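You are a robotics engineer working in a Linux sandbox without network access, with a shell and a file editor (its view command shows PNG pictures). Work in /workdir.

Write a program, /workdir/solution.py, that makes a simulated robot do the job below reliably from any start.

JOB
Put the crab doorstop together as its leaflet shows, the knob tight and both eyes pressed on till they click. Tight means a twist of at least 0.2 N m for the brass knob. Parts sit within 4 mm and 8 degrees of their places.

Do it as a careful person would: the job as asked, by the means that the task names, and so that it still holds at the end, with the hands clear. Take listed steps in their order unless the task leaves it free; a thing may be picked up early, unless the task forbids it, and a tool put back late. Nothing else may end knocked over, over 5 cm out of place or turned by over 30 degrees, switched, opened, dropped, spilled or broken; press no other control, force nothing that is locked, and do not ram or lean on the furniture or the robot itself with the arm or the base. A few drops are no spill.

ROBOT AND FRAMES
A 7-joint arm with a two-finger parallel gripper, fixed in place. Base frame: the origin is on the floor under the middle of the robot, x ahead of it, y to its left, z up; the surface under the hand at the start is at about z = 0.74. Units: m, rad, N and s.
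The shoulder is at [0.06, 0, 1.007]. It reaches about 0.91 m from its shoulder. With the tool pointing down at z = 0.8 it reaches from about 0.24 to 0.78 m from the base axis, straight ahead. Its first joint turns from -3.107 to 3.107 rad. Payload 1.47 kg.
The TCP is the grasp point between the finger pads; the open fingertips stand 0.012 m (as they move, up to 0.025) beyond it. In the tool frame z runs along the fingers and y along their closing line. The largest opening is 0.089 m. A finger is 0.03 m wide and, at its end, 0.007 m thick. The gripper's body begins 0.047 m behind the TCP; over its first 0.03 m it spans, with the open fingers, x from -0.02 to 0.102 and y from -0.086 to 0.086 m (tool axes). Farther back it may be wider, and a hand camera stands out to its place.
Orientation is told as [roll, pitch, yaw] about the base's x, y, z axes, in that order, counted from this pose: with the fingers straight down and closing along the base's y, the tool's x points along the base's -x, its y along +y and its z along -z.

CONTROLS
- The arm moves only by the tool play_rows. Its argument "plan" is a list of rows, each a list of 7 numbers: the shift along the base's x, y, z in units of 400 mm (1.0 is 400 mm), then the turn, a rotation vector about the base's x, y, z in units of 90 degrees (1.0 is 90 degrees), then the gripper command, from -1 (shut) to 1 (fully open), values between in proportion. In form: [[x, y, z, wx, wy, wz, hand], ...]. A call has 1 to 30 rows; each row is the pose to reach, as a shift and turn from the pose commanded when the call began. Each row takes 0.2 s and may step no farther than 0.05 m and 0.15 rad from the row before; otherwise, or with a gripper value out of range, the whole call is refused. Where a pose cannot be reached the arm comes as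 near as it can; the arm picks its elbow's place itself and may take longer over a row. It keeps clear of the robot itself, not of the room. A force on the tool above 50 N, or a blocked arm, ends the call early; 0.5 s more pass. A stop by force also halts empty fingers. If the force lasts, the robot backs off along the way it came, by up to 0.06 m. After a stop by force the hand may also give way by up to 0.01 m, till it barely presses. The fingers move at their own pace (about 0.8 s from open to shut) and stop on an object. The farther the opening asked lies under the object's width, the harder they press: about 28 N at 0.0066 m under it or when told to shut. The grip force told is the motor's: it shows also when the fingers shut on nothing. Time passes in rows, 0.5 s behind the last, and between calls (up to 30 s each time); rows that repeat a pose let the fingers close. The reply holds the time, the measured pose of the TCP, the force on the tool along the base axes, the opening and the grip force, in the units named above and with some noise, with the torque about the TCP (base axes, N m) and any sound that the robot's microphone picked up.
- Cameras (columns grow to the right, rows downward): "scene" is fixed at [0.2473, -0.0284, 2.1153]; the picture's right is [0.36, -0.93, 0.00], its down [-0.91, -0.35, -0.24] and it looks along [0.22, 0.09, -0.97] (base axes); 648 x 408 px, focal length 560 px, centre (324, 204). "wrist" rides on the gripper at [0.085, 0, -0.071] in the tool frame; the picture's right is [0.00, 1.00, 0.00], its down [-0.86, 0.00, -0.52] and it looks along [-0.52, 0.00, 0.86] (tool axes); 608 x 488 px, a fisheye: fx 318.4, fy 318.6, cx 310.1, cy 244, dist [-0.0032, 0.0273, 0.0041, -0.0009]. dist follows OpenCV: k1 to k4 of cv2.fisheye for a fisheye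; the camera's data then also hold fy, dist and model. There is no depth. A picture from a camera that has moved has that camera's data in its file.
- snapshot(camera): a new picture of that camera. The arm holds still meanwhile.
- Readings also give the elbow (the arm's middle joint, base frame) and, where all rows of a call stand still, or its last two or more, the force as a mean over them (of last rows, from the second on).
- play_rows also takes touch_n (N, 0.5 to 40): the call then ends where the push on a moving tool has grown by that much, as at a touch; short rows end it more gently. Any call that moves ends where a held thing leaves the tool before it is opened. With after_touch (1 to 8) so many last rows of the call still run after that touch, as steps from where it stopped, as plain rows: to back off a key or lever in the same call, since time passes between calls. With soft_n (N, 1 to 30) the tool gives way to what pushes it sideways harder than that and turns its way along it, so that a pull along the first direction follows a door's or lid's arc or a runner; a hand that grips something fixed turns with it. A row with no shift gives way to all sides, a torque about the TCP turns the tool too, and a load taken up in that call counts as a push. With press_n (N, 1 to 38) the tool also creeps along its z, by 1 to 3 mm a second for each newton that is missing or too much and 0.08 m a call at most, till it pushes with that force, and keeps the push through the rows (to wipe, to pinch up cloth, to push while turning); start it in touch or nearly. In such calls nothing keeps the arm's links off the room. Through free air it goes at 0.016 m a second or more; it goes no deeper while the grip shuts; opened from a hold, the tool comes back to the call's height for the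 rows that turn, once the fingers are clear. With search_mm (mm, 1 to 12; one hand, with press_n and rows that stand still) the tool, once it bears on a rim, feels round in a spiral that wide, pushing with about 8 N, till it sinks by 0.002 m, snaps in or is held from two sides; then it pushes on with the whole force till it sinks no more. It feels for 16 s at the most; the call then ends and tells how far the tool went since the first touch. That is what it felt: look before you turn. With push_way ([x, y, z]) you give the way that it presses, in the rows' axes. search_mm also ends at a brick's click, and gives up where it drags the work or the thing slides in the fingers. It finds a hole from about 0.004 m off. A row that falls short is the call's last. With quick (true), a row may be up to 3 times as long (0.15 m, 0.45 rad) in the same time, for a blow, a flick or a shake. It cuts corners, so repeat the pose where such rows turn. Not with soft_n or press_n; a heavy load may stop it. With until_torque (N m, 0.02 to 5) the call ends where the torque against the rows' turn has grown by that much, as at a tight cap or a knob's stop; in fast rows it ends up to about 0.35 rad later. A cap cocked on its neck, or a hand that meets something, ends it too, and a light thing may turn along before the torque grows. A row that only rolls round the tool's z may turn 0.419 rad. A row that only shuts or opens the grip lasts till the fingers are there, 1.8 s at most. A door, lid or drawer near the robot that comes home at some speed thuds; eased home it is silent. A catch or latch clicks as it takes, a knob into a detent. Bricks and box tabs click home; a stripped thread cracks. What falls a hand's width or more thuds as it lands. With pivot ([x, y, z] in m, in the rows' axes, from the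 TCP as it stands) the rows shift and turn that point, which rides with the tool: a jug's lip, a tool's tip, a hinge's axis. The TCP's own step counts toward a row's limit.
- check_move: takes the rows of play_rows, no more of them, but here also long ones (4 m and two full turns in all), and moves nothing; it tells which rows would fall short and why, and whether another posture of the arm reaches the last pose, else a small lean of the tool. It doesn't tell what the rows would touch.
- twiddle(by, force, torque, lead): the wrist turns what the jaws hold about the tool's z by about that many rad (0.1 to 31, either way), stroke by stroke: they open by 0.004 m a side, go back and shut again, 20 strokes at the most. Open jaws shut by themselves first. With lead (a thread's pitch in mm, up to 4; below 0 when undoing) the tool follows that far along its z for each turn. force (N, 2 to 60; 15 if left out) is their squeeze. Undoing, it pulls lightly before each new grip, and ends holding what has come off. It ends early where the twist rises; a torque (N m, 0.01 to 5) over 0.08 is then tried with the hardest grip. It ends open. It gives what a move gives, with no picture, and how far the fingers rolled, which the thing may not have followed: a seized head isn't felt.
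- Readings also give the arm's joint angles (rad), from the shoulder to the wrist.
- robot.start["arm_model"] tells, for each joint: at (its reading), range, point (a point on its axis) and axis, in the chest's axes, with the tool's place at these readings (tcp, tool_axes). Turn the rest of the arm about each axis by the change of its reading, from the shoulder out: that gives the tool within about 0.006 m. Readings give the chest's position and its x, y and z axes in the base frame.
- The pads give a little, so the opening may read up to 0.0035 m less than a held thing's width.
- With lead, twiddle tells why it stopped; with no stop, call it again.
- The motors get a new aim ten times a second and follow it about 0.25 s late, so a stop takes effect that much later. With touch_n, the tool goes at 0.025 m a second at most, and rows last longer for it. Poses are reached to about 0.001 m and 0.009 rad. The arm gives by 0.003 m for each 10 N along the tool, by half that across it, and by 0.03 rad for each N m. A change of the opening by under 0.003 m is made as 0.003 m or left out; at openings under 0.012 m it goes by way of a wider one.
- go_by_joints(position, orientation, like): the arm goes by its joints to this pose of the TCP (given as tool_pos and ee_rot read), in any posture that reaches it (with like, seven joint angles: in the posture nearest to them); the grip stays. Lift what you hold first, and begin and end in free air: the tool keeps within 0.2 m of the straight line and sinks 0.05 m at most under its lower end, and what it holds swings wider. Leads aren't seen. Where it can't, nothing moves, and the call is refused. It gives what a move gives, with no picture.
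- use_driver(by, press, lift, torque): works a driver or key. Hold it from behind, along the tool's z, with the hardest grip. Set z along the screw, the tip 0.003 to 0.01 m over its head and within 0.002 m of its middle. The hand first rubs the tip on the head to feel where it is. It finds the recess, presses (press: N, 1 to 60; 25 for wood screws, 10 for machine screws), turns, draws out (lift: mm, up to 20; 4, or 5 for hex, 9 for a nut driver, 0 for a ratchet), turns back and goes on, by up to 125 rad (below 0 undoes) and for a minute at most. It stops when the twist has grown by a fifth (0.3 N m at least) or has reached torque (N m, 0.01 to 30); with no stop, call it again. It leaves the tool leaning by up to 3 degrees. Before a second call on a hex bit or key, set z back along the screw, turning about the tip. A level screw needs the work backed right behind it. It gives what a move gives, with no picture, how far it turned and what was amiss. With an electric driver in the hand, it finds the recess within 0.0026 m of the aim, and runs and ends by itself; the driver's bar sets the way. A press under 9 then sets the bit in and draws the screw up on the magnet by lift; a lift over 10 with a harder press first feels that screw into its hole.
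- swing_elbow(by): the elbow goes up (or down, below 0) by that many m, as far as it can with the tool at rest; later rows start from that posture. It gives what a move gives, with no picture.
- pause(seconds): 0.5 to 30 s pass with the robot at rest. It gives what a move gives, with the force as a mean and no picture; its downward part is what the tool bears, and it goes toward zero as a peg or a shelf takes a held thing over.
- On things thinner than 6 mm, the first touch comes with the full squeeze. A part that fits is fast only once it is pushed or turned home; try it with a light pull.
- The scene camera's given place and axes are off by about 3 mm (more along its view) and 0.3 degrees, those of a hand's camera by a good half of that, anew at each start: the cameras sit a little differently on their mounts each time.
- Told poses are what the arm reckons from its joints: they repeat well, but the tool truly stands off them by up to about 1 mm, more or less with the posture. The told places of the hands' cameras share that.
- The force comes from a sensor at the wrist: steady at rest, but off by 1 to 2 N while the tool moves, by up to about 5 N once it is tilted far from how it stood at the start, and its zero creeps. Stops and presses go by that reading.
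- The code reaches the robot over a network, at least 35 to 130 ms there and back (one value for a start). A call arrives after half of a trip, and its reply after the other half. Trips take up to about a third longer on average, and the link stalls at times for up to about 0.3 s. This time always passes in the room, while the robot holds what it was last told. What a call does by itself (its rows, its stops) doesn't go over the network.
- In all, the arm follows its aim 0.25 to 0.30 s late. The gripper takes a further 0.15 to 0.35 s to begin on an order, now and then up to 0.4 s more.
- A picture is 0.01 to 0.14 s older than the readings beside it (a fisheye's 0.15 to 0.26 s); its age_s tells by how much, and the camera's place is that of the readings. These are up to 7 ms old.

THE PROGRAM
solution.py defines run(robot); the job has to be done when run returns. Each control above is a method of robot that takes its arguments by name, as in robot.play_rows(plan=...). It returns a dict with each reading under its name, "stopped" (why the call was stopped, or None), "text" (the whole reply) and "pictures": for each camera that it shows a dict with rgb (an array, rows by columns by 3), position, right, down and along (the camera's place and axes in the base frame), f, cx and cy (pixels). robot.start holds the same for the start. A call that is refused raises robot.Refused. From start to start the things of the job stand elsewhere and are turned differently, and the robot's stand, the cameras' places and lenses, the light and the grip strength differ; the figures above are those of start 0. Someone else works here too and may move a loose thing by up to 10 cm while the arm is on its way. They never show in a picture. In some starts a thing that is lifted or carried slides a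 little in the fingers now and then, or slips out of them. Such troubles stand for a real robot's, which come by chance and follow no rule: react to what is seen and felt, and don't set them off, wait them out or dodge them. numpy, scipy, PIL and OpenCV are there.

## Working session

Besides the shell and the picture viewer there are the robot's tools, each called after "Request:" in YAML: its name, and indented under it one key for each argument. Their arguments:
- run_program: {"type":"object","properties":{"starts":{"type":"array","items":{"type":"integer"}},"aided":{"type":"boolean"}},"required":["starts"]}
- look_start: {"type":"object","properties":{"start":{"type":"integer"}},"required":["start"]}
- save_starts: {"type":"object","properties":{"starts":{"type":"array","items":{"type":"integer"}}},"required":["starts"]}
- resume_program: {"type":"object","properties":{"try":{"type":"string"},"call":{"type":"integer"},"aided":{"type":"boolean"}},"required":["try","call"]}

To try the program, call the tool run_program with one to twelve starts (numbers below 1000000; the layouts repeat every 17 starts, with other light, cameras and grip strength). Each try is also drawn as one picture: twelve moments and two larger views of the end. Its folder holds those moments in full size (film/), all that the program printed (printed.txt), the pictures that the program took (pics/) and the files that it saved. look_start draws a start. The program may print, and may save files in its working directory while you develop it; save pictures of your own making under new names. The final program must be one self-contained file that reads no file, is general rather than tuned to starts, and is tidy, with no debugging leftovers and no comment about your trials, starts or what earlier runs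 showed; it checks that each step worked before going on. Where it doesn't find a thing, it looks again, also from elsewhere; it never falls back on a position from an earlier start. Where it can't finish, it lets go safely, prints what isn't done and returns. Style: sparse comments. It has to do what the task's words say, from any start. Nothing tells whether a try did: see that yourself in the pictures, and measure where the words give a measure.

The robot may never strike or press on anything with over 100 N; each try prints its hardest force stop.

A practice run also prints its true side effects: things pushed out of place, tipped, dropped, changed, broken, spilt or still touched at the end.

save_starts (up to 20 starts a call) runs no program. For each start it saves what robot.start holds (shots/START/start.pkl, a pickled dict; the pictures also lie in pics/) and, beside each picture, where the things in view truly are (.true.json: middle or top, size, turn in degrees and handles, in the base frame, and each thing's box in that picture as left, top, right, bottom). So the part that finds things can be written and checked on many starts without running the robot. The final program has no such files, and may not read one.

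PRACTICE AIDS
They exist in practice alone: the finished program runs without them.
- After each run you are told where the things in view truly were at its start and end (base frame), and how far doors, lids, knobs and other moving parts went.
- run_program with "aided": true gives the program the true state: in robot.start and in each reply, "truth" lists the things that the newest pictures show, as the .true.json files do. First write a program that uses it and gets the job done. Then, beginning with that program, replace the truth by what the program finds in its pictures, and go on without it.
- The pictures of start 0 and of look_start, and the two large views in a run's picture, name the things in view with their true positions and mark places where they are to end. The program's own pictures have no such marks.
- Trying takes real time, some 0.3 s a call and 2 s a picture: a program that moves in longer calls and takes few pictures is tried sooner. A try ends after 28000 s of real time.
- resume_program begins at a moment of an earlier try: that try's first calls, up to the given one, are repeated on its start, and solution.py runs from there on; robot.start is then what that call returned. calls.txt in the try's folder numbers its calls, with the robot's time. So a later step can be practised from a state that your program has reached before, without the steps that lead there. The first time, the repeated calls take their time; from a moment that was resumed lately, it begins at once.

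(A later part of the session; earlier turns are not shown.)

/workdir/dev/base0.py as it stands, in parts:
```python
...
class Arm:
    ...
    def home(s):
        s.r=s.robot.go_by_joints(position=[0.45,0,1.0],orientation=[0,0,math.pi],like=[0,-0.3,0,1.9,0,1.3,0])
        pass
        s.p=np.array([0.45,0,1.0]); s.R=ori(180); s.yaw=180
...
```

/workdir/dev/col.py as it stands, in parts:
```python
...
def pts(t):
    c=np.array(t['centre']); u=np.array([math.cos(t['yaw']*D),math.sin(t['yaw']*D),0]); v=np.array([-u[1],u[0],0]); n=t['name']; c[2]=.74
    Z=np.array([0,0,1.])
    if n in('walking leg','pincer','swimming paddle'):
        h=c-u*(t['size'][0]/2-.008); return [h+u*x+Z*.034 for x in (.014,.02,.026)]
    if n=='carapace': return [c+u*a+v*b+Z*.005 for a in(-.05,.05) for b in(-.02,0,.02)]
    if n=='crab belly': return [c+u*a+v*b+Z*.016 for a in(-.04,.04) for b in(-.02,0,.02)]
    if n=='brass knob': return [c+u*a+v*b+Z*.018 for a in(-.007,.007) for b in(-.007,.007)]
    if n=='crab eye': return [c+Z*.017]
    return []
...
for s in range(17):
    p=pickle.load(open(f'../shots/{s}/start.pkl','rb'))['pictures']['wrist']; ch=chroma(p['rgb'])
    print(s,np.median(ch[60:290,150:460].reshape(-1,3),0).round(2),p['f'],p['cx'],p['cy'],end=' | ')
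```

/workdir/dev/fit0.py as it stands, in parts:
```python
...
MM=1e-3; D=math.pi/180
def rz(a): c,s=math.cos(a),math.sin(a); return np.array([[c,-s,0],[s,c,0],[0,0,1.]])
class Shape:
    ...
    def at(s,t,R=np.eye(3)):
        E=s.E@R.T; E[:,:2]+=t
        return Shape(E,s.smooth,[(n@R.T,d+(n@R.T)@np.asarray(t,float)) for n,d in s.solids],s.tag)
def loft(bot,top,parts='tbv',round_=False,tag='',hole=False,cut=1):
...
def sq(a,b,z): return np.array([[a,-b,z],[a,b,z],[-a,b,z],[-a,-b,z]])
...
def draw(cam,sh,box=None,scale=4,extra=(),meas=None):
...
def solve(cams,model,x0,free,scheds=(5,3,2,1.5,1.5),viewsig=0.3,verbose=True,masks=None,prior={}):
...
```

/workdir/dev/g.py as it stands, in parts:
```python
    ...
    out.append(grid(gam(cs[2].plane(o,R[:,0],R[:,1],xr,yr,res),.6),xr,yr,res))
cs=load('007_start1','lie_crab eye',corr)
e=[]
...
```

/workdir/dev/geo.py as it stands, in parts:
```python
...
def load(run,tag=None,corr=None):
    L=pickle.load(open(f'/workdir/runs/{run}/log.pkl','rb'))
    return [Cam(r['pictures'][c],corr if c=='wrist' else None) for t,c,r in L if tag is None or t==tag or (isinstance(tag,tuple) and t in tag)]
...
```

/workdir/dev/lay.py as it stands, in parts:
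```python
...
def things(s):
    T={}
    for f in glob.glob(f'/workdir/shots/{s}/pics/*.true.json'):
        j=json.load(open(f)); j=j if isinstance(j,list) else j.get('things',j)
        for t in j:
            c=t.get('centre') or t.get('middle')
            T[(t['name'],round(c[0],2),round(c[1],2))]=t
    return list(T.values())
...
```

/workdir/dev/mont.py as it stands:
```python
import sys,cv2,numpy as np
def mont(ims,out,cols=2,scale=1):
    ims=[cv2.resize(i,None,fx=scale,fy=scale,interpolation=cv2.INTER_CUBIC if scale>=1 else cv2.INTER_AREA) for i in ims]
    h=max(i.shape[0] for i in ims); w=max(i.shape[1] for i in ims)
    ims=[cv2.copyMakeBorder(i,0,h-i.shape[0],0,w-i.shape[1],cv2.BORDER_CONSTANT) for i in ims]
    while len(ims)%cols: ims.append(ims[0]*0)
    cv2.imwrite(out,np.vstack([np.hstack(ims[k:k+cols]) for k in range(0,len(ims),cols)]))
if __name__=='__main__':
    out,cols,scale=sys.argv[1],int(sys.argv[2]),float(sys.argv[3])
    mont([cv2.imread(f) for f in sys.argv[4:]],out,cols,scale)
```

View /workdir/v/a.png

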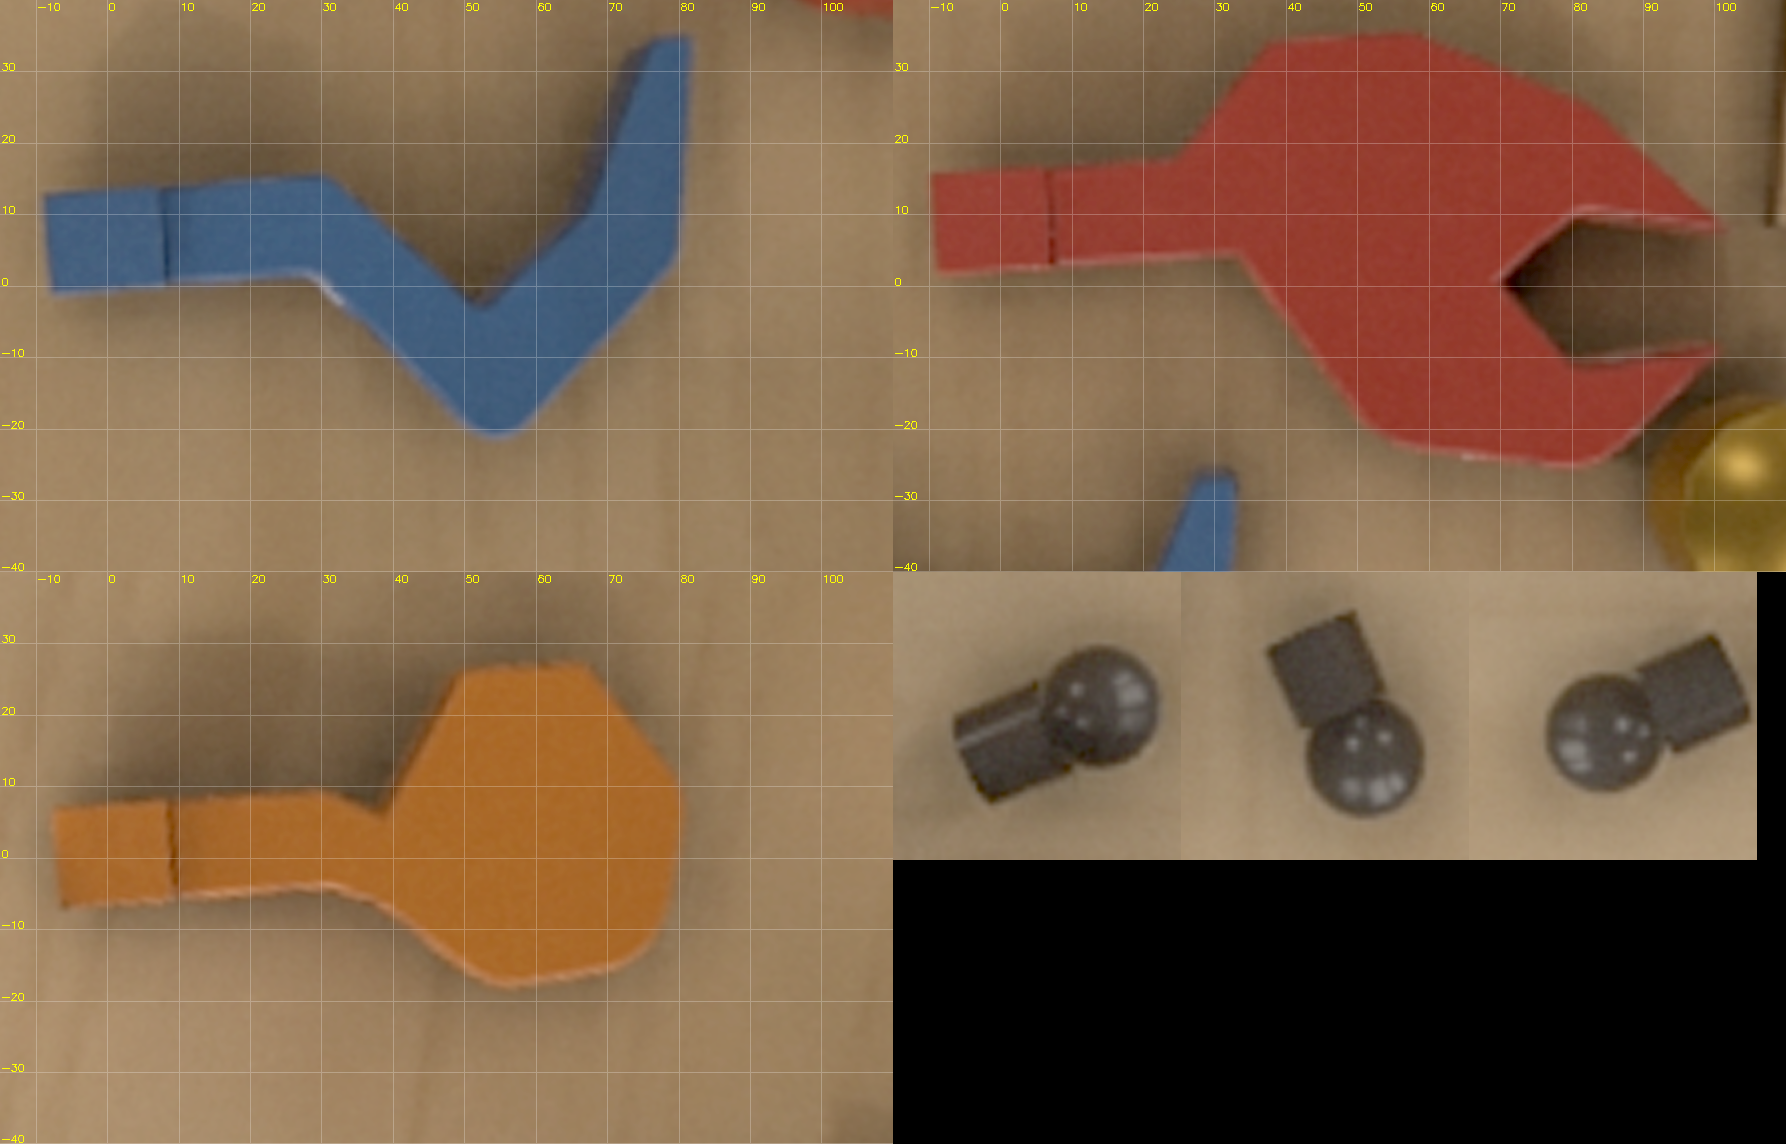

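```bash
cd /workdir/dev && cat > f_limb.py <<'EOF'
from fit0 import *
import f_belly
x=pickle.load(open('belly.pkl','rb')); x.update(c0=0,c1=0,c2=0,c3=0,c4=0,c5=0,X=720,Y=40,yaw=-90)
cs=load('007_start1',('belly','over','pre_brass knob'))
x,sh=solve(cs,f_belly.model,x,['X','Y','yaw','c0','c1','c2','c3','c4','c5'],(10,6,3,2,1.5),viewsig=.3,prior=dict(c3=.3,c4=.3,c5=.3,c0=2,c1=2,c2=3))
cc={k:x[k] for k in x if k[0]=='c'}; pickle.dump(cc,open('cc7.pkl','wb'))
PR={'walking leg':[(8,0),(31,0),(52,21),(67,7),(77,-16),(84,-16),(84,13),(60,39),(52,39),(30,14),(8,14)],
'swimming paddle':[(8,0),(31,0),(39,4),(50,-16),(68,-16),(82,2),(79,20),(73,26),(54,29),(40,18),(31,14),(8,14)],
'pincer':[(8,0),(27,0),(41,-16),(62,-16),(85,-5),(104,14),(84,10),(71,20),(81,32),(103,31),(83,46),(56,42),(35,14),(8,14)]}
out=[]
for n,c,yaw,L,h,y0 in (('walking leg',(.403,-.008),-88,.093,6,13),('pincer',(.464,-.068),-86,.112,7,16),('swimming paddle',(.551,.034),-77,.09,6,7)):
    cs=load('007_start1','lie_'+n); P=PR[n]
    def model(x):
        m=lambda k:x[k]*MM
        Q=[(m('x%d'%i),m('z%d'%i)) for i in range(len(P))]
        b=loft([(a,b,-h*MM) for a,b in Q],[(a,b,h*MM) for a,b in Q],'t',tag='p',cut=2); b.solids=[]
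        b.E[:,3]=[0,0,1]; b.E[:,2]=np.where(b.E[:,2,2:]*0==0,b.E[:,2],0)
        hub=loft(sq(.008,m('H')/2,-.008),sq(.008,m('H')/2,.008),'t',tag='hub',cut=2).at([0,m('H')/2,0])
        keep=np.ones(len(b.E),bool); keep[-2:]=0; b=Shape(b.E[keep],b.smooth[keep],[],b.tag[keep])
        R=rz(x['yaw']*D)@Rot.from_euler('xy',[x['r1']*D,x['r2']*D]).as_matrix()
        F=np.diag([1,-1,1.]); s=b+hub; s.E=s.E@F; s.solids=[]
        return s.at([m('X'),m('Y'),.74+m('Z')],R)
    o=np.array(c)*1e3-rz(yaw*D)[:2,0]*(L*500-8)+rz(yaw*D)[:2,1]*y0
    x=dict(X=o[0],Y=o[1],Z=8,yaw=yaw,r1=0,r2=1.3 if h==6 else .6,H=14,**cc)
    for i,p in enumerate(P): x['x%d'%i],x['z%d'%i]=p
    x,sh=solve(cs,model,x,['X','Y','yaw'],(8,6,4),verbose=False)
    fr=[k for k in x if k[0] in 'xz' and k not in('x0','x%d'%(len(P)-1),'z0','z1')]
    x,sh=solve(cs,model,x,['X','Y','yaw','H','Z','r1','r2']+fr,(6,5,4,3,2,2,1.5),prior={**{k:3 for k in fr},'Z':.3,'r1':.5,'r2':.3},verbose=False)
    print(n,{k:round(x[k],2) for k in('X','Y','Z','yaw','r1','r2','H')},[(round(float(x['x%d'%i]),1),round(float(x['z%d'%i]),1)) for i in range(len(P))])
    out+=[draw(cs[k],sh,None,3) for k in (0,2)]
mont(out,'../v/a.png',2,1)
EOF
python f_limb.py
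```

```text
X=719.69(0.20) Y=40.08(0.19) yaw=-90.05(0.09) c0=0.68(0.25) c1=0.18(0.24) c2=1.79(0.19) c3=-0.07(0.05) c4=-0.08(0.05) c5=0.07(0.08)
pegb:78/0.21 pegt:133/0.33 pegv:92/0.25 pinv:10/0.15 plt:257/0.10 studtipt:11/0.13 studv:10/0.23 tipt:175/0.19
dv [[0.05, 0.07, 0.08], [0.1, -0.1, -0.21], [0.06, -0.21, 0.03], [-0.14, -0.04, 0.12], [-0.1, 0.15, -0.01], [5.5, 1.0, -0.06]]
walking leg {'X': np.float64(415.42), 'Y': np.float64(30.92), 'Z': np.float64(7.91), 'yaw': np.float64(-89.19), 'r1': np.float64(0.05), 'r2': np.float64(1.33), 'H': np.float64(14.74)} [(8.0, 0.0), (31.5, 0.0), (52.5, 21.3), (68.3, 7.9), (78.5, -16.3), (84.0, -16.5), (80.8, 13.8), (58.4, 37.1), (51.9, 38.7), (30.0, 14.4), (8.0, 14.7)]
pincer {'X': np.float64(478.31), 'Y': np.float64(-18.58), 'Z': np.float64(7.91), 'yaw': np.float64(-88.39), 'r1': np.float64(0.05), 'r2': np.float64(0.66), 'H': np.float64(-0.39)} [(8.0, 0.0), (27.1, 0.0), (40.1, -15.4), (59.4, -15.5), (83.8, -4.7), (103.9, 14.1), (83.3, 9.1), (70.4, 19.2), (81.0, 32.4), (101.6, 30.0), (83.7, 46.3), (53.8, 41.9), (34.3, 14.5), (8.0, 14.0)]
swimming paddle {'X': np.float64(549.71), 'Y': np.float64(71.25), 'Z': np.float64(7.91), 'yaw': np.float64(-78.72), 'r1': np.float64(0.06), 'r2': np.float64(1.35), 'H': np.float64(14.37)} [(8.0, 0.0), (31.0, 0.0), (38.3, 3.6), (50.0, -15.8), (67.5, -16.2), (81.1, 2.3), (77.3, 21.1), (71.4, 26.6), (52.4, 28.7), (38.7, 17.4), (30.8, 13.7), (8.0, 13.6)]
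```

View /workdir/v/a.png

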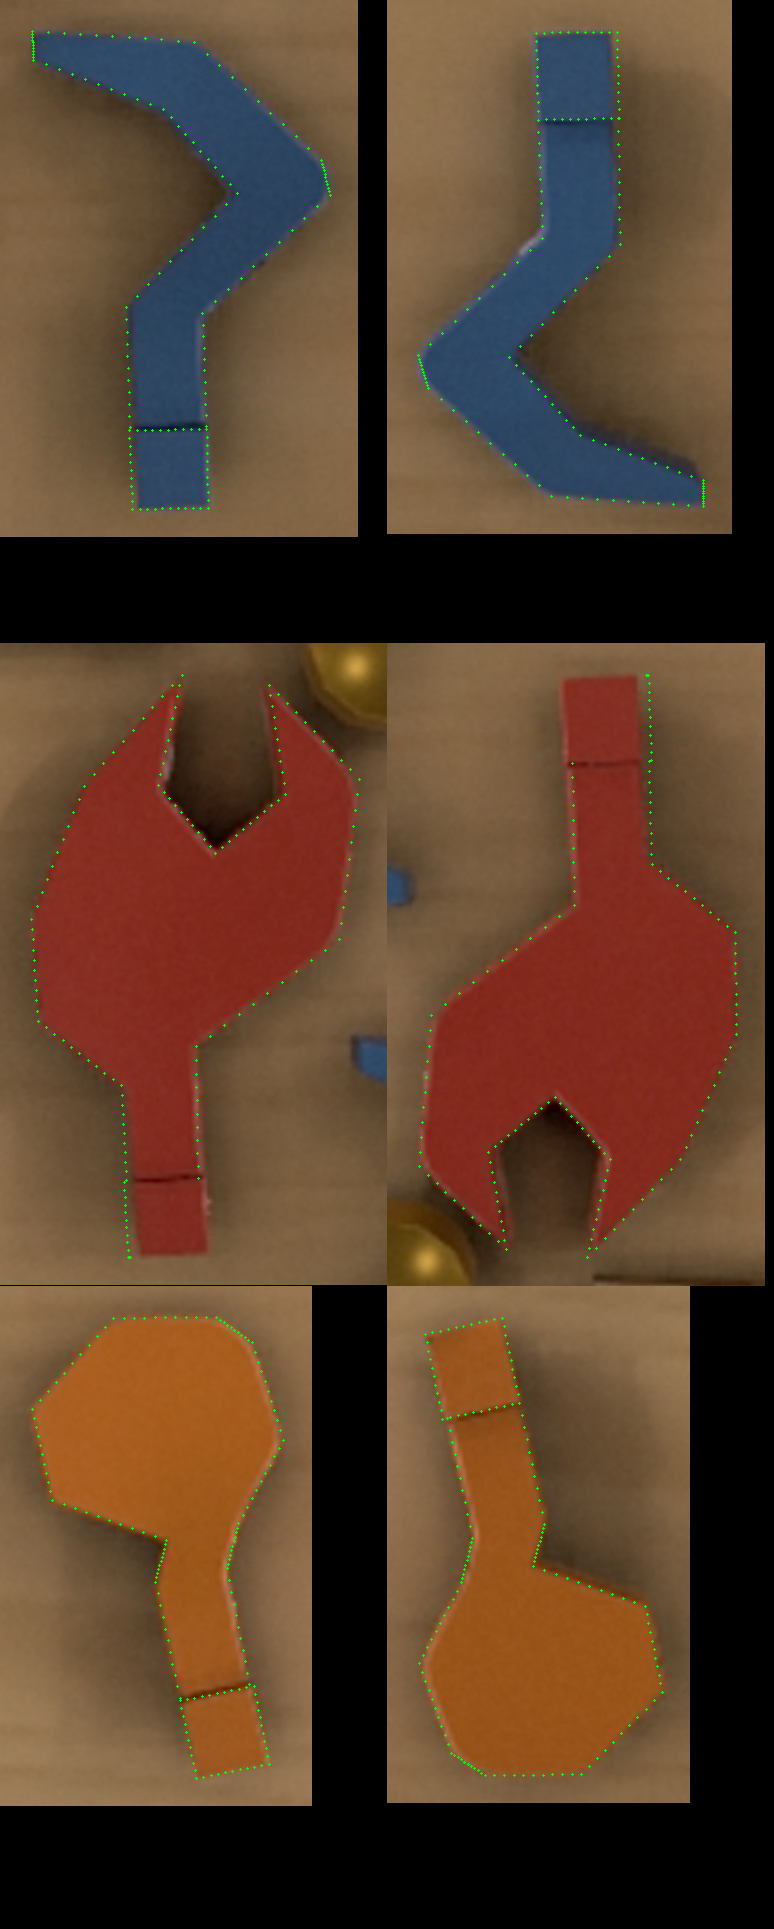

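```bash
mkdir -p /workdir/src && cd /workdir
cat > src/a_geo.py <<'EOF'
"""Puts the crab doorstop together, guided by the wrist camera and the force sensor.

Lengths are in mm and angles in degrees. Poses are 4 x 4 matrices in the base frame, with
heights counted from the table top.
"""
import functools
import itertools
import math

import cv2
import numpy as np
from numpy.linalg import inv, norm
from scipy.spatial import ConvexHull
from scipy.spatial.transform import Rotation

TABLE = 740.0
DEG = math.pi / 180


class Trouble(Exception):
    """A step did not work."""


# ---------------------------------------------------------------- geometry

def pose(x=0.0, y=0.0, z=0.0, rx=0.0, ry=0.0, rz=0.0):
    return poses(np.array([[x, y, z, rx, ry, rz]], float))[0]


def poses(steps):
    out = np.tile(np.eye(4), (len(steps), 1, 1))
    out[:, :3, :3] = Rotation.from_rotvec(steps[:, 3:] * DEG).as_matrix()
    out[:, :3, 3] = steps[:, :3]
    return out


def moved(frame, points):
    return np.asarray(points, float) @ frame[:3, :3].T + frame[:3, 3]


def raised(frame, height):
    return pose(z=height) @ frame


def heading(frame):
    return math.atan2(frame[1, 0], frame[0, 0]) / DEG


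def tilt(frame):
    return math.acos(np.clip(frame[2, 2], -1, 1)) / DEG


def apart(a, b):
    """Distance and angle between two poses."""
    return norm(a[:3, 3] - b[:3, 3]), Rotation.from_matrix(a[:3, :3].T @ b[:3, :3]).magnitude() / DEG


def ring(a, b, z, count=16, at=(0, 0)):
    t = np.arange(count) * 2 * math.pi / count
    return np.c_[at[0] + a * np.cos(t), at[1] + b * np.sin(t), np.full(count, float(z))]


def square(half, z):
    return np.array([[half, -half, z], [half, half, z], [-half, half, z], [-half, -half, z]], float)


def box(xs, ys, zs):
    return np.array(list(itertools.product(xs, ys, zs)), float)


def turned(profile, count=16, at=(0, 0)):
    return np.vstack([ring(r, r, z, count, at) for r, z in profile])


def slab(outline, half):
    return np.array([(x, y, z) for x, z in outline for y in (-half, half)], float)


class Shape:
    """A union of convex pieces, with the edges that a camera can see on it."""

    def __init__(self, pieces, rims=(), crease=25, floor=-99):
        hulls = [ConvexHull(piece) for piece in pieces]
        self.corners = [hull.points[hull.vertices] for hull in hulls]
        self.planes = [np.unique(hull.equations.round(5), axis=0) for hull in hulls]
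        every = np.vstack(self.corners)
        self.middle = (every.min(0) + every.max(0)) / 2
        self.radius = norm(every - self.middle, axis=1).max()
        edges, cloud = [], [every]
        for k, hull in enumerate(hulls):
            own = np.vstack([self.cut(*edge) for edge in self.hull_edges(hull)])
            centres = own[:, :2].mean(1)
            cloud.append(centres)
            keep = centres[:, 2] > floor
            for other in self.planes[:k] + self.planes[k + 1:]:
                keep &= (centres @ other[:, :3].T + other[:, 3]).max(1) > 0.05
            edges.append(own[keep])
        for rim, up in rims:
            normal = np.array([0.0, 0.0, up])
            edges += [self.cut(a, b, normal, normal) for a, b in zip(rim, np.roll(rim, -1, 0))]
        edges = np.vstack(edges)
        self.ends, self.faces = edges[:, :2], edges[:, 2:]
        bend = (self.faces[:, 0] * self.faces[:, 1]).sum(1)
        self.smooth = (bend > math.cos(crease * DEG)) & (bend < 1)
        cloud = np.vstack(cloud)
        self.cloud = cloud[np.unique((cloud / 4).round(), axis=0, return_index=True)[1]]

    @staticmethod
    def hull_edges(hull):
        normals = hull.equations[:, :3]
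        for i, neighbours in enumerate(hull.neighbors):
            for k, j in enumerate(neighbours):
                if i < j and normals[i] @ normals[j] < 0.9999:
                    yield *hull.points[np.delete(hull.simplices[i], k)], normals[i], normals[j]

    @staticmethod
    def cut(a, b, face, other_face):
        stops = np.linspace(a, b, math.ceil(norm(b - a) / 6.5) + 1)
        return np.array([(p, q, face, other_face) for p, q in zip(stops, stops[1:])])

    def distance(self, points):
        """Signed distance, a little short near corners."""
        return np.min([(points @ p[:, :3].T + p[:, 3]).max(-1) for p in self.planes], 0)

    def hides(self, points, eye, margin):
        hidden = np.zeros(len(points), bool)
        for plane in self.planes:
            room = margin - points @ plane[:, :3].T - plane[:, 3]
            rate = (eye - points) @ plane[:, :3].T + 1e-12
            t = room / rate
            hidden |= np.where(rate < 0, t, 0).max(1, initial=0) < np.where(rate > 0, t, 1).min(1, initial=1)
        return hidden


class Thing:
    def __init__(self, kind, frame, shape=None):
        self.kind, self.pose = kind, frame
        self.shape = shape or shape_of(kind)
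        self.seat = None

    @property
    def middle(self):
        return moved(self.pose, self.shape.middle)

    @property
    def cloud(self):
        return moved(self.pose, self.shape.cloud)

    def at(self, frame):
        return Thing(self.kind, frame, self.shape)

    def distance(self, points):
        return self.shape.distance(moved(inv(self.pose), points))


def clearance(things, others, enough=30.0):
    """The smallest gap between two groups of things."""
    least = enough
    for a, b in itertools.product(things, others):
        if norm(a.middle - b.middle) < a.shape.radius + b.shape.radius + least:
            least = min(least, b.distance(a.cloud).min(), a.distance(b.cloud).min())
    return least


# ---------------------------------------------------------------- the parts and the hand

PLATE = 16.0
PEG_TOP = 28.9
STUD_TOP = 70.0
RAIL = 22.0
PIN_PITCH = 35.0
PEGS = [('leg', 59, -23, -25), ('leg', 67, 1, 2), ('leg', 57, 25, 28),
        ('paddle', 33, 40, 60), ('pincer', 34, -40, -62)]
LIMB_SEATS = [(kind, pose(side * x, y, PLATE, rz=way if side > 0 else 180 - way))
              for kind, x, y, way in PEGS for side in (1, -1)]
SHELL_SEAT = pose(z=30)
KNOB_SEAT = pose(z=55)
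EYE_SEATS = [pose(side * 17, -42, 41.5) for side in (1, -1)]

# Thickness, then the side view in convex pieces, from the middle of the hub's underside.
LIMBS = {
    'leg': (12, [[(8, 0), (31.5, 0), (30, 14), (8, 14)],
                 [(31.5, 0), (52.5, 21.3), (51.9, 38.7), (30, 14)],
                 [(52.5, 21.3), (68.3, 7.9), (80.8, 13.8), (58.4, 37.1), (51.9, 38.7)],
                 [(68.3, 7.9), (78.5, -16), (84, -16), (80.8, 13.8)]]),
    'paddle': (12, [[(8, 0), (31, 0), (38.3, 3.6), (38.7, 17.4), (30.8, 13.8), (8, 13.8)][:3]
                    + [(38.5, 13.8), (8, 13.8)],
                    [(38.3, 3.6), (38.7, 17.4), (30.8, 13.8)],
                    [(38.3, 3.6), (50, -16), (67.5, -16), (81.1, 2.3), (77.3, 21.1), (71.4, 26.6),
                     (52.4, 28.7), (38.7, 17.4)]]),
    'pincer': (14, [[(8, 0), (27.1, 0), (34.3, 13.8), (8, 13.8)],
                    [(27.1, 0), (40.1, -16), (59.4, -16), (83.8, -5.4), (83.3, 8.4), (70.4, 18.5),
                     (34.3, 13.8)],
                    [(83.8, -5.4), (103.9, 13.4), (83.3, 8.4)],
                    [(34.3, 13.8), (70.4, 18.5), (81, 31.7), (83.7, 45.6), (53.8, 41.2)],
                    [(81, 31.7), (101.6, 29.3), (83.7, 45.6)]]),
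}
SHELL_OUTLINE = [(0, -57), (33, -54.4), (60.6, -42.5), (82.3, -15.5), (81.9, 8.2), (63.9, 36),
                 (35.9, 55), (0, 57.9)]


@functools.cache
def shape_of(kind):
    if kind in LIMBS:
        thickness, pieces = LIMBS[kind]
        hub = box((-8, 8), (-8, 8), (0, 14))
        return Shape([hub] + [slab(piece, thickness / 2) for piece in pieces],
                     [(square(4.35, 14), 1), (square(4.35, 0), -1)])
    if kind == 'belly':
        peg = np.vstack([square(4.05, 0), square(4.05, 10.3), square(2.85, PEG_TOP - PLATE)])
        return Shape([np.vstack([ring(80, 56, 0, 20), ring(80, 56, PLATE, 20)]),
                      turned([(4, PLATE), (4, 68), (3, STUD_TOP)]),
                      turned([(3, PLATE), (3, 43)], at=(0, 30))]
                     + [moved(seat, peg) for _, seat in LIMB_SEATS], crease=40, floor=PLATE - 1)
    if kind == 'shell':
        edge = [(s * x, y, z) for x, y in SHELL_OUTLINE for s in (1, -1) for z in (0, 4)]
        pieces = [np.vstack([edge, ring(40, 32, 11)]),
                  np.vstack([ring(26, 19.1, 10, 24), ring(26, 19.1, 21.9, 24), ring(22, 16, 25, 24)])]
        for s in (1, -1):
            pieces += [np.array([(s * x, y, z) for x, y in ((103, -8.5), (78, -3), (78, -18.5))
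                                 for z in (0, 4)]),
                       turned([(6.3, 5), (6.3, 11.5)], 12, (s * 17, -42)),
                       turned([(2.2, 11.5), (2.2, 20.5)], 12, (s * 17, -42))]
        return Shape(pieces, [(ring(4.45, 4.45, 25, 12), 1), (ring(3.55, 3.55, 11.1, 8, (0, 30)), 1)], 35)
    if kind == 'knob':
        return Shape([turned([(10, 0), (10, 4)]),
                      turned([(15.8, 4), (15.8, 17), (12, 20.5), (6.5, 22.5), (1, 23)])], crease=120)
    if kind == 'eye':
        ball = [(7.75 * math.cos(a * DEG), 17.2 + 7.75 * math.sin(a * DEG)) for a in range(-80, 81, 20)]
        return Shape([turned([(6.1, 0), (6.1, 12.5)], 12), turned(ball)], crease=120)
    if kind == 'board':
        return Shape([box((-14, 112), (-88, 88), (0, 6)), box((-10, 10), (-88, 88), (0, RAIL))]
                     + [turned([(3, RAIL), (3, 30)], 6, (0, PIN_PITCH * k)) for k in range(-2, 3)])
    return Shape([np.vstack([box((0, 190), (-212, 212), (0,)), box((154,), (-212, 212), (267,))])])


FINGERS_DOWN = pose(ry=180)
CAMERA_MOUNT = np.array([[0, -0.8554, -0.518, 85.4], [1, 0, 0, 0], [0, -0.518, 0.8554, -70.5], [0, 0, 0, 1]])
FULL_OPENING = 89.0


def fingertip(gap):
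    """How far the fingertips stand beyond the TCP."""
    return 23.5 - 11.5 * ((gap - 8) / 81) ** 2


@functools.cache
def hand_shapes(gap):
    """The fingers and the gripper's body at this opening."""
    inner, tip = gap / 2, fingertip(gap)
    finger = np.vstack([box((-15, 15), (inner, inner + thick), (tip - back,))
                        for back, thick in ((0, 7), (18, 13), (45, 17))])
    knuckle = np.vstack([box((-17, 17), (inner + 3, inner + 20), (tip - 40,)),
                         box((-20, 20), (inner + 3, inner + 44), (-47,))])
    fingers = Shape([piece * (1, side, 1) for piece in (finger, knuckle) for side in (1, -1)])
    wide = max(inner + 44, 62)
    body = Shape([box((-20, 20), (-wide, wide), (-77, -47)), box((20, 102), (-28, 28), (-120, -47)),
                  box((-45, 45), (-62, 62), (-150, -77)), box((-55, 55), (-55, 55), (-300, -150))])
    return fingers, body


def hand(tool, gap):
    return [Thing('hand', tool, shape) for shape in hand_shapes(round(gap))]
EOF
python - <<'EOF'
import re
s=open('/workdir/src/a_geo.py').read()
s=s.replace("""[[(8, 0), (31, 0), (38.3, 3.6), (38.7, 17.4), (30.8, 13.8), (8, 13.8)][:3]
                    + [(38.5, 13.8), (8, 13.8)],
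                    [(38.3, 3.6), (38.7, 17.4), (30.8, 13.8)],""","""[[(8, 0), (31, 0), (30.8, 13.8), (8, 13.8)],
                    [(31, 0), (38.3, 3.6), (38.7, 17.4), (30.8, 13.8)],""")
open('/workdir/src/a_geo.py','w').write(s)
EOF
cat > src/b_see.py <<'EOF'


# ---------------------------------------------------------------- seeing

# log(red / green) and log(blue / green), less those of the table's wood
COLOURS = {'wood': (0.03, -0.05), 'belly': (-0.145, 0.17), 'paper': (-0.22, 0.36), 'shell': (-0.32, -0.15),
           'knob': (0.07, -0.75), 'leg': (-0.62, 0.75), 'paddle': (0.42, -0.55), 'pincer': (0.8, 0.17),
           'teal': (-0.8, 0.2), 'eye': (9, 9)}
LABEL = {name: k for k, name in enumerate(COLOURS)}
GRIPPER_ROW = 432
ON_TABLE = np.array([1, 1, 0.15, 0.05, 0.05, 1])


def log_colour(rgb):
    level = np.log(cv2.GaussianBlur(rgb.astype(np.float32), (0, 0), 0.8) + 6)
    return np.dstack([level[..., 0] - level[..., 1], level[..., 2] - level[..., 1], level[..., 1]])


class View:
    """One picture of the wrist camera."""

    def __init__(self, picture, gap, wood, mount_error):
        self.rgb = picture['rgb']
        self.told = np.eye(4)
        axes = np.array([picture['right'], picture['down'], picture['along']], float).T
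        self.told[:3, :3] = Rotation.from_matrix(axes).as_matrix()
        self.told[:3, 3] = np.array(picture['position']) * 1000 - (0, 0, TABLE)
        self.frame = self.told @ mount_error
        self.tool = self.told @ inv(CAMERA_MOUNT)
        self.fingers = hand(self.tool, gap)[0]
        self.focal = np.array([picture['f'], picture['fy']])
        self.centre = np.array([picture['cx'], picture['cy']])
        self.bend = np.r_[picture['dist'][::-1], 1]
        self.size = np.array(self.rgb.shape[1::-1])
        colour = log_colour(self.rgb)
        chroma = colour[..., :2] - wood
        self.labels = np.argmin([((chroma - c) ** 2).sum(-1) for c in np.float32(list(COLOURS.values()))], 0)
        woody = colour[..., 2][self.labels == LABEL['wood']]
        level = np.percentile(woody if woody.size > 2000 else colour[..., 2], 70)
        grey = np.isin(self.labels, (LABEL['belly'], LABEL['paper']))
        self.labels[grey & (colour[..., 2] < level - 0.65)] = LABEL['eye']
        self.image = cv2.GaussianBlur(self.rgb.astype(np.float32), (0, 0), 0.6) * np.float32(110 / np.exp(level))

    @property
    def eye(self):
        return self.frame[:3, 3]

    def project(self, points):
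        local = (points - self.eye) @ self.frame[:3, :3]
        side = np.hypot(local[..., 0], local[..., 1]) + 1e-9
        angle = np.arctan2(side, local[..., 2])
        return local[..., :2] * (angle * np.polyval(self.bend, angle ** 2) / side)[..., None] * self.focal + self.centre

    def unproject(self, pixels, height):
        flat = (np.asarray(pixels, float) - self.centre) / self.focal
        angle = radius = norm(flat, axis=-1, keepdims=True) + 1e-9
        for _ in range(8):
            angle = radius / np.polyval(self.bend, angle ** 2)
        ray = np.concatenate([flat * np.sin(angle) / radius, np.cos(angle)], -1) @ self.frame[:3, :3].T
        return self.eye + ray * (height - self.eye[2]) / np.minimum(ray[..., 2:], -1e-3)

    def within(self, pixels, border=4):
        return ((pixels > border).all(-1) & (pixels[..., 0] < self.size[0] - 1 - border)
                & (pixels[..., 1] < GRIPPER_ROW) & (norm(pixels - self.centre, axis=-1) < 340))

    def lookup(self, layer, pixels):
        index = np.clip(pixels.round().astype(int), 0, self.size - 1)
        return layer[index[..., 1], index[..., 0]]

    def silhouette(self, things, origin=(0, 0), size=None):
        mask = np.zeros((self.size if size is None else size)[::-1], np.uint8)
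        for thing in things:
            for corners in thing.shape.corners:
                pixels = np.int32((self.project(moved(thing.pose, corners)) - origin) * 8)
                cv2.fillConvexPoly(mask, cv2.convexHull(pixels), 1, shift=3)
        return mask

    def hidden(self, points, things, margin):
        hidden = np.zeros(len(points), bool)
        rays = points - self.eye
        length = norm(rays, axis=1)
        for thing in things:
            to_middle = thing.middle - self.eye
            along = np.clip(rays @ to_middle / length ** 2, 0, 1)
            near = ~hidden & (norm(rays * along[:, None] - to_middle, axis=1) < thing.shape.radius + 2)
            if near.any():
                back = inv(thing.pose)
                hidden[near] = thing.shape.hides(moved(back, points[near]), moved(back, self.eye), margin)
        return hidden

    def edges(self, thing, others):
        """The ends of the thing's edges that show here, in its own frame."""
        shape = thing.shape
        sight = moved(inv(thing.pose), self.eye) - shape.ends.mean(1)
        facing = (shape.faces @ (sight / norm(sight, axis=1)[:, None])[..., None])[..., 0]
        ends = shape.ends[np.where(shape.smooth, facing.prod(1) < 0,
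                                   (facing.max(1) > 0.05) & (abs(facing).min(1) > 0.06))]
        pixels = self.project(moved(thing.pose, ends))
        ends = ends[self.within(pixels).all(1) & (norm(pixels[:, 0] - pixels[:, 1], axis=1) > 1.5)]
        probes = moved(thing.pose, np.array([[0.8, 0.2], [0.2, 0.8]]) @ ends).reshape(-1, 3)
        hidden = self.hidden(probes, [thing], -0.2) | self.hidden(probes, [self.fingers, *others], 0.6)
        return ends[~hidden.reshape(-1, 2).any(1)]

    def across(self, ends):
        """Unit normals and lengths of edges, in the picture."""
        pixels = self.project(ends)
        way = pixels[:, 1] - pixels[:, 0]
        length = norm(way, axis=1) + 1e-9
        return way[:, ::-1] * (-1, 1) / length[:, None], length

    def measure(self, ends, reach):
        """Where the picture has each edge, within reach pixels: point, normal, weight, offset."""
        normal, length = self.across(ends)
        t = np.linspace(0.15, 0.85, 5)
        pixels = self.project(np.c_[1 - t, t] @ ends)
        steps = np.arange(-reach - 1, reach + 1.01, 0.25)
        grid = np.float32(pixels[:, :, None] + normal[:, None, None] * steps[:, None]).reshape(-1, len(steps), 2)
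        profile = cv2.remap(self.image, grid, None, cv2.INTER_CUBIC, borderMode=cv2.BORDER_REPLICATE)
        profile = profile.reshape(len(ends), len(t), -1, 3).mean(1)
        slope, steps = norm(profile[:, 4:] - profile[:, :-4], axis=2), steps[3:-3]
        before, here, after = slope[:, :-2], slope[:, 1:-1], slope[:, 2:]
        merit = ((here > before) & (here >= after)) * here * np.exp(-0.5 * (steps / (0.8 * reach)) ** 2)
        best = np.arange(len(ends)), merit.argmax(1)
        a, b, c = before[best], here[best], after[best]
        found = merit[best] > 2
        offset = steps[best[1]] + found * 0.125 * (a - c) / np.minimum(a - 2 * b + c, -1e-6)
        weight = found * np.sqrt(np.minimum(length, 12) / 12) * b / (b + 8)
        return pixels[:, 2] + normal * offset[:, None], normal, weight, np.where(found & (b > 3), offset, 99)

    @functools.cached_property
    def structure(self):
        dx, dy = (cv2.Sobel(self.image, cv2.CV_32F, k, 1 - k) / 8 for k in (1, 0))
        return cv2.GaussianBlur(np.dstack([(dx * dx).sum(2), (dx * dy).sum(2), (dy * dy).sum(2)]), (0, 0), 1.3)

    def shows(self, thing, others):
        """The share of the thing's edges that are there, and of its outline that has its colour."""
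        ends = self.edges(thing, others)
        if len(ends) < 6:
            return 0.0, 0.0
        edges = np.mean(abs(self.measure(moved(thing.pose, ends), 2)[3]) < 1.1)
        inside = np.argwhere(cv2.erode(self.silhouette([thing])[:GRIPPER_ROW], np.ones((3, 3))))[:, ::-1]
        inside = inside[::len(inside) // 300 + 1]
        inside = inside[~self.hidden(self.unproject(inside, thing.middle[2]), [self.fingers, *others], 1)]
        colour = np.mean(self.lookup(self.labels, inside) == LABEL[thing.kind]) if len(inside) else 0.0
        return float(edges), float(colour)


def fit(views, thing, others, place, spread, reaches, guess=None):
    """Least squares on edges. place(x) gives the thing's pose in each view; spread is x's prior."""
    x = np.zeros(len(spread)) if guess is None else guess
    for reach in reaches:
        seen = []
        for k, (view, frame) in enumerate(zip(views, place(x))):
            ends = view.edges(thing.at(frame), others)
            if len(ends):
                seen.append((k, ends.mean(1), *view.measure(moved(frame, ends), reach)[:3]))
        if not seen:
            break

        def errors(y):
            frames = place(y)
            return np.concatenate([((views[k].project(moved(frames[k], points)) - pixels) * normal).sum(1) * weight
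                                   for k, points, pixels, normal, weight in seen]) / 0.25

        error = errors(x)
        slope = np.array([(errors(x + step) - error) / 0.01 for step in np.eye(len(x)) * 0.01]).T
        change = np.zeros(len(x))
        for _ in range(8):
            trust = 1 / (1 + ((error + slope @ change) / max(1, reach / 2)) ** 2)
            change = -np.linalg.solve((slope.T * trust) @ slope + np.diag(spread ** -2.0),
                                      (slope.T * trust) @ error + x / spread ** 2)
        x = x + change
    return x


def search(view, thing, others, about, spread):
    """The offset, in the frame about, that brings the thing's edges best onto the picture's."""
    ends = moved(thing.pose, view.edges(thing, others))
    best = np.zeros((1, 6))
    if len(ends) < 6:
        return best[0]
    ends = ends[::len(ends) // 120 + 1]
    nx, ny = view.across(ends)[0].T
    points = moved(inv(about), ends.mean(1))
    draws = np.random.default_rng(0).normal(size=(1500, 6))
    for scale in (1, 0.3, 0.1):
        offsets = np.vstack([best, np.resize(best, draws.shape) + draws * spread * scale])
        frames = about @ poses(offsets)
        pixels = view.project(points @ frames[:, :3, :3].transpose(0, 2, 1) + frames[:, None, :3, 3])
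        xx, xy, yy = np.moveaxis(view.lookup(view.structure, pixels), -1, 0)
        across = np.maximum(xx * nx ** 2 + 2 * xy * nx * ny + yy * ny ** 2, 0)
        strength = np.maximum(np.sqrt(across) - np.sqrt(np.maximum(xx + yy - across, 0)), 0)
        merit = (strength / (strength + 4)).mean(1) - 0.004 * ((offsets / spread) ** 2).sum(1)
        best = offsets[np.argsort(-merit)[:10]]
    return best[0]


def locate(view, thing, others, spread, about=None):
    """The thing, at the pose near its present one that matches the picture."""
    spread = np.array(spread, float)
    if about is None:
        about = pose(*thing.middle, rz=heading(thing.pose))
    local = inv(about) @ thing.pose

    def place(x):
        return [about @ pose(*x) @ local]

    guess = search(view, thing, others, about, spread)
    return thing.at(place(fit([view], thing, others, place, spread, (4, 2.5, 1.5, 1.5), guess))[0])


def match(view, mask, thing, pixel, reach):
    """Slides the thing's silhouette over a mask, about a pixel: the best score and its pose."""
    frame = pose(*(view.unproject(pixel, thing.middle[2]) - thing.middle)) @ thing.pose
    thing = thing.at(frame)
    outline = view.project(moved(frame, np.vstack(thing.shape.corners)))
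    origin = np.floor(outline.min(0)).astype(int) - 6
    size = np.ceil(outline.max(0)).astype(int) + 7 - origin
    inner = view.silhouette([thing], origin, size)
    border = cv2.dilate(inner, np.ones((9, 9))) - cv2.dilate(inner, np.ones((3, 3)))
    template = np.float32(inner / inner.sum() - 0.7 * border / border.sum())
    shift = np.float32([[1, 0, reach - origin[0]], [0, 1, reach - origin[1]]])
    scores = cv2.matchTemplate(cv2.warpAffine(mask, shift, tuple(size + 2 * reach)), template, cv2.TM_CCORR)
    _, score, _, corner = cv2.minMaxLoc(scores)
    pixel = pixel + np.array(corner) - reach
    return score, pixel, pose(*(view.unproject(pixel, thing.middle[2]) - thing.middle)) @ frame


def spot(view, kind, rests, others):
    """Every thing of this kind in a picture from above, in one of these resting poses, with its score."""
    covered = cv2.dilate(view.silhouette([view.fingers]), np.ones((13, 13)))
    mask = np.float32((view.labels == LABEL[kind]) & (covered == 0))
    mask[GRIPPER_ROW:] = 0
    shape = shape_of(kind)
    round_ = kind in ('knob', 'eye')
    guesses = [Thing(kind, pose(rz=yaw) @ rest) for rest in rests
               for yaw in ([0] if round_ and tilt(rest) % 180 < 1 else range(0, 360, 10))]
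    left = cv2.morphologyEx(np.uint8(mask), cv2.MORPH_OPEN, np.ones((4, 4)))
    found = []
    for _ in range(25):
        count, blobs, stats, centres = cv2.connectedComponentsWithStats(left)
        if count < 2:
            break
        k = 1 + stats[1:, cv2.CC_STAT_AREA].argmax()
        blob, pixel = blobs == k, centres[k]
        left[blob] = 0
        where = view.unproject(pixel, 15)
        radius = shape.radius * view.focal[0] / norm(where - view.eye)
        if not on_bench(where) or not 0.12 < blob.sum() / radius ** 2 < 4:
            continue
        for reach in (0.5, 0.15):
            tried = sorted((match(view, mask, guess, pixel, int(reach * radius) + 2) for guess in guesses),
                           key=lambda result: -result[0])
            pixel = tried[0][1]
        rivals = []
        for score, _, frame in tried:
            if score > max(0.45, tried[0][0] - 0.2) and all(apart(frame, r)[1] > 60 for _, r in rivals):
                rivals.append((score, frame))
        ranked = []
        for score, frame in rivals[:3]:
            thing = locate(view, Thing(kind, frame), others, ON_TABLE * (2.5, 2.5, 1, 1, 1, 4))
            edges, colour = view.shows(thing, others)
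            ranked.append((min(edges, colour + 0.2) + 0.3 * score, thing))
        merit, thing = max(ranked, key=lambda result: result[0], default=(0, None))
        if merit > 0.7:
            found.append((merit, thing))
            taken = cv2.dilate(view.silhouette([thing]), np.ones((5, 5))) > 0
            mask[taken] = 0
            left[taken] = 0
            if (blob & taken).any():
                left[blob & ~taken] = 1
    return found


def on_bench(point):
    return 250 < point[0] < 950 and -400 < point[1] < 560
EOF
cat > dev/lib.py <<'EOF'
import pickle,sys,time
exec(''.join(open('/workdir/src/'+f).read() for f in ('a_geo.py','b_see.py')),globals())
from mont import mont
np.set_printoptions(precision=2,suppress=True,linewidth=200)
def gam(im,g=0.75): return np.ascontiguousarray((255*(im[...,::-1]/255.)**g).astype(np.uint8))
def oldviews(run,tags,gap=89,err=np.eye(4)):
    L=pickle.load(open(f'/workdir/runs/{run}/log.pkl','rb'))
    wood=np.median(log_colour(L[0][2]['pictures']['wrist']['rgb'])[60:290,150:460,:2].reshape(-1,2),0)
    return [View(r['pictures']['wrist'],gap,wood,err) for t,c,r in L if t in tags],[r.get('truth') for t,c,r in L if t in tags]
def draw(view,things,others=(),scale=2,crop=False):
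    im=cv2.resize(gam(view.rgb),None,fx=scale,fy=scale,interpolation=cv2.INTER_CUBIC); A=[]
    for t in things:
        e=view.edges(t,[o for o in list(others)+list(things) if o is not t])
        if not len(e): continue
        e=moved(t.pose,e); off=view.measure(e,2)[3]; uv=view.project(np.array([[.8,.2],[.5,.5],[.2,.8]])@e); A.append(uv.reshape(-1,2))
        for qs,o in zip((uv+.5)*scale-.5,off):
            for q in qs: cv2.circle(im,tuple(int(x) for x in q.round()),1 if scale>2 else 0,(0,255,0) if abs(o)<1.1 else (255,0,255),-1)
    if crop and A:
        A=np.vstack(A); a=np.maximum(A.min(0)-12,0)*scale; b=(A.max(0)+12)*scale; im=im[int(a[1]):int(b[1]),int(a[0]):int(b[0])]
    return im
PAL=np.uint8([(60,110,160),(170,230,230),(255,255,255),(0,140,0),(0,220,255),(255,60,0),(0,120,255),(0,0,220),(160,160,0),(0,0,0)])
NAMES={'walking leg':'leg','swimming paddle':'paddle','pincer':'pincer','carapace':'shell','brass knob':'knob','crab eye':'eye','crab belly':'belly'}
EOF
cd dev && cat > t1.py <<'EOF'
from lib import *
o=[];
for s in range(6):
    vs,ts=oldviews('006_start%d'%s,('over',))
    for v,T in zip(vs,ts):
        t0=time.time(); al=[]; row=[]
        for kind in ('belly','shell','leg','paddle','pincer','knob','eye'):
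            for m,t in spot(v,kind,[pose(z=RAIL if kind in LIMBS else 0)],[]):
                al.append(t); c=[q for q in T if NAMES.get(q['name'])==kind]
                q=min(c,key=lambda q:norm(np.array(q['centre'][:2])*1e3-t.middle[:2]),default=None)
                row.append(f"{kind}:{m:.2f}"+('?' if q is None else f"/{norm(np.array(q['centre'][:2])*1e3-t.middle[:2]):.0f}"+('' if kind in('knob','eye') else f"/{(heading(t.pose)-q['yaw']+180)%360-180:.0f}")))
        print(s,f'{time.time()-t0:.1f}s',' '.join(row))
        if s in(0,5): o+=[draw(v,al,scale=1),PAL[v.labels]]
mont(o,'../v/a.png',3,1)
EOF
python t1.py
```

```text
0 1.6s belly:1.16/5/-0 leg:1.11/3/0 leg:1.21/2/-0 leg:1.06/3/-0 paddle:1.08/2/0 pincer:1.14/3/0 knob:1.24/4
0 2.1s belly:1.18/4/0 shell:1.15/5/-0 leg:1.14/3/1 leg:1.17/3/1 leg:1.14/3/-0 leg:1.05/3/1 leg:1.04/5/-1 leg:0.96/4/-0 paddle:1.03/3/1 paddle:0.95/5/-0 pincer:1.12/2/1 pincer:1.01/3/-1 knob:1.19/4
0 1.4s belly:1.16? shell:1.10/3/-0 leg:1.07/2/0 leg:1.22/2/1 paddle:1.13/2/0 pincer:1.08/2/0 eye:0.85/408
1 1.2s belly:1.18/1/0 leg:1.13/2/0 leg:1.17/1/1 leg:1.06/2/-0 leg:1.19/2/-1 paddle:1.19/1/1 pincer:1.09/0/1 knob:1.19/1 eye:0.98/1
1 1.6s belly:1.13/1/0 shell:1.13/1/-0 leg:1.17/3/1 leg:1.10/1/1 leg:1.02/3/1 paddle:1.11/2/-1 paddle:1.04/3/2 pincer:1.16/2/1 knob:1.21/1
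1 1.6s belly:1.19? shell:1.09/1/-0 leg:1.21/1/1 leg:1.12/1/0 leg:1.02/1/1 paddle:1.08/1/-0 pincer:1.20/0/0 knob:1.14/3 knob:0.70/590 eye:0.73/658
2 1.1s belly:1.17/1/-0 leg:1.17/1/-1 leg:1.15/1/-1 paddle:1.09/1/-1 knob:1.20/1 eye:0.73/195 eye:0.98/2 eye:0.74/184
2 1.8s belly:1.07/2/-0 shell:1.10/2/-0 leg:1.21/2/-1 leg:1.03/2/-0 leg:1.11/3/-2 leg:0.98/2/-1 paddle:1.01/2/-1 paddle:1.05/2/0 pincer:1.14/1/-1 knob:1.18/2 eye:0.74/268
2 2.3s belly:1.16? shell:1.09/3/-0 leg:1.08/3/-1 leg:1.15/2/-0 leg:1.07/3/-1 leg:1.16/3/0 leg:0.93/3/0 paddle:0.93/3/-0 pincer:1.05/2/-0 pincer:1.09/3/1 eye:1.00/616 eye:0.79/690 eye:0.76/578
3 1.7s belly:1.17/2/0 leg:1.09/1/1 leg:1.02/2/-0 leg:1.06/2/-0 leg:1.14/3/-1 paddle:1.05/2/0 pincer:1.11/2/-1 pincer:0.99/4/-2 knob:1.19/2 eye:1.09/3
3 2.4s belly:1.08/2/-0 shell:1.06/2/0 leg:1.17/2/1 leg:1.16/2/-1 leg:1.17/2/0 leg:1.03/2/0 leg:1.09/2/-1 paddle:1.03/2/1 paddle:1.07/2/-1 pincer:1.10/2/1 pincer:1.15/2/-1 knob:1.18/2 eye:1.00/2 eye:0.78/268
3 1.8s belly:1.12? shell:1.04/2/0 leg:1.06/2/-0 leg:1.09/2/0 leg:1.03/3/-2 paddle:1.01/2/-0 pincer:1.06/2/0 eye:0.83/237
4 2.4s belly:1.12/4/-0 shell:1.00/7/0 leg:1.10/3/-0 leg:1.15/2/-0 leg:1.17/2/1 leg:1.10/5/-1 leg:1.01/7/-1 paddle:1.01/2/1 paddle:0.82/5/-13 pincer:1.04/3/-0 pincer:1.02/6/-1 knob:0.90/2 eye:0.99/1
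4 1.8s belly:1.08/1/0 shell:1.09/4/1 leg:1.07/3/1 leg:1.07/4/0 leg:1.07/3/-2 leg:0.99/3/1 paddle:1.08/3/1 knob:1.14/1
4 1.4s belly:1.09? shell:1.15/1/1 leg:1.08/1/-0 paddle:1.08/2/0 eye:0.92/319
5 1.5s belly:1.18/1/-0 shell:1.04/1/-0 leg:1.07/1/0 leg:1.01/1/-0 leg:1.15/2/-1 paddle:1.14/0/0 pincer:1.15/1/-0 pincer:0.99/2/-1 knob:1.19/1 eye:1.15/1 eye:1.09/1 eye:0.71/411
5 2.3s belly:1.07/0/-0 shell:1.11/1/-0 leg:1.17/2/1 leg:1.15/1/1 leg:1.18/1/-0 leg:1.11/1/-1 leg:1.04/2/1 leg:1.08/1/-1 paddle:1.07/1/-1 paddle:0.97/2/1 pincer:1.15/2/1 pincer:1.12/1/-1 knob:1.23/2 eye:0.99/1
5 1.6s belly:1.13? shell:1.06/1/-0 leg:1.10/1/-0 leg:1.00/1/0 leg:1.12/1/0 paddle:1.09/0/1 pincer:1.16/1/0 knob:1.22/3
```

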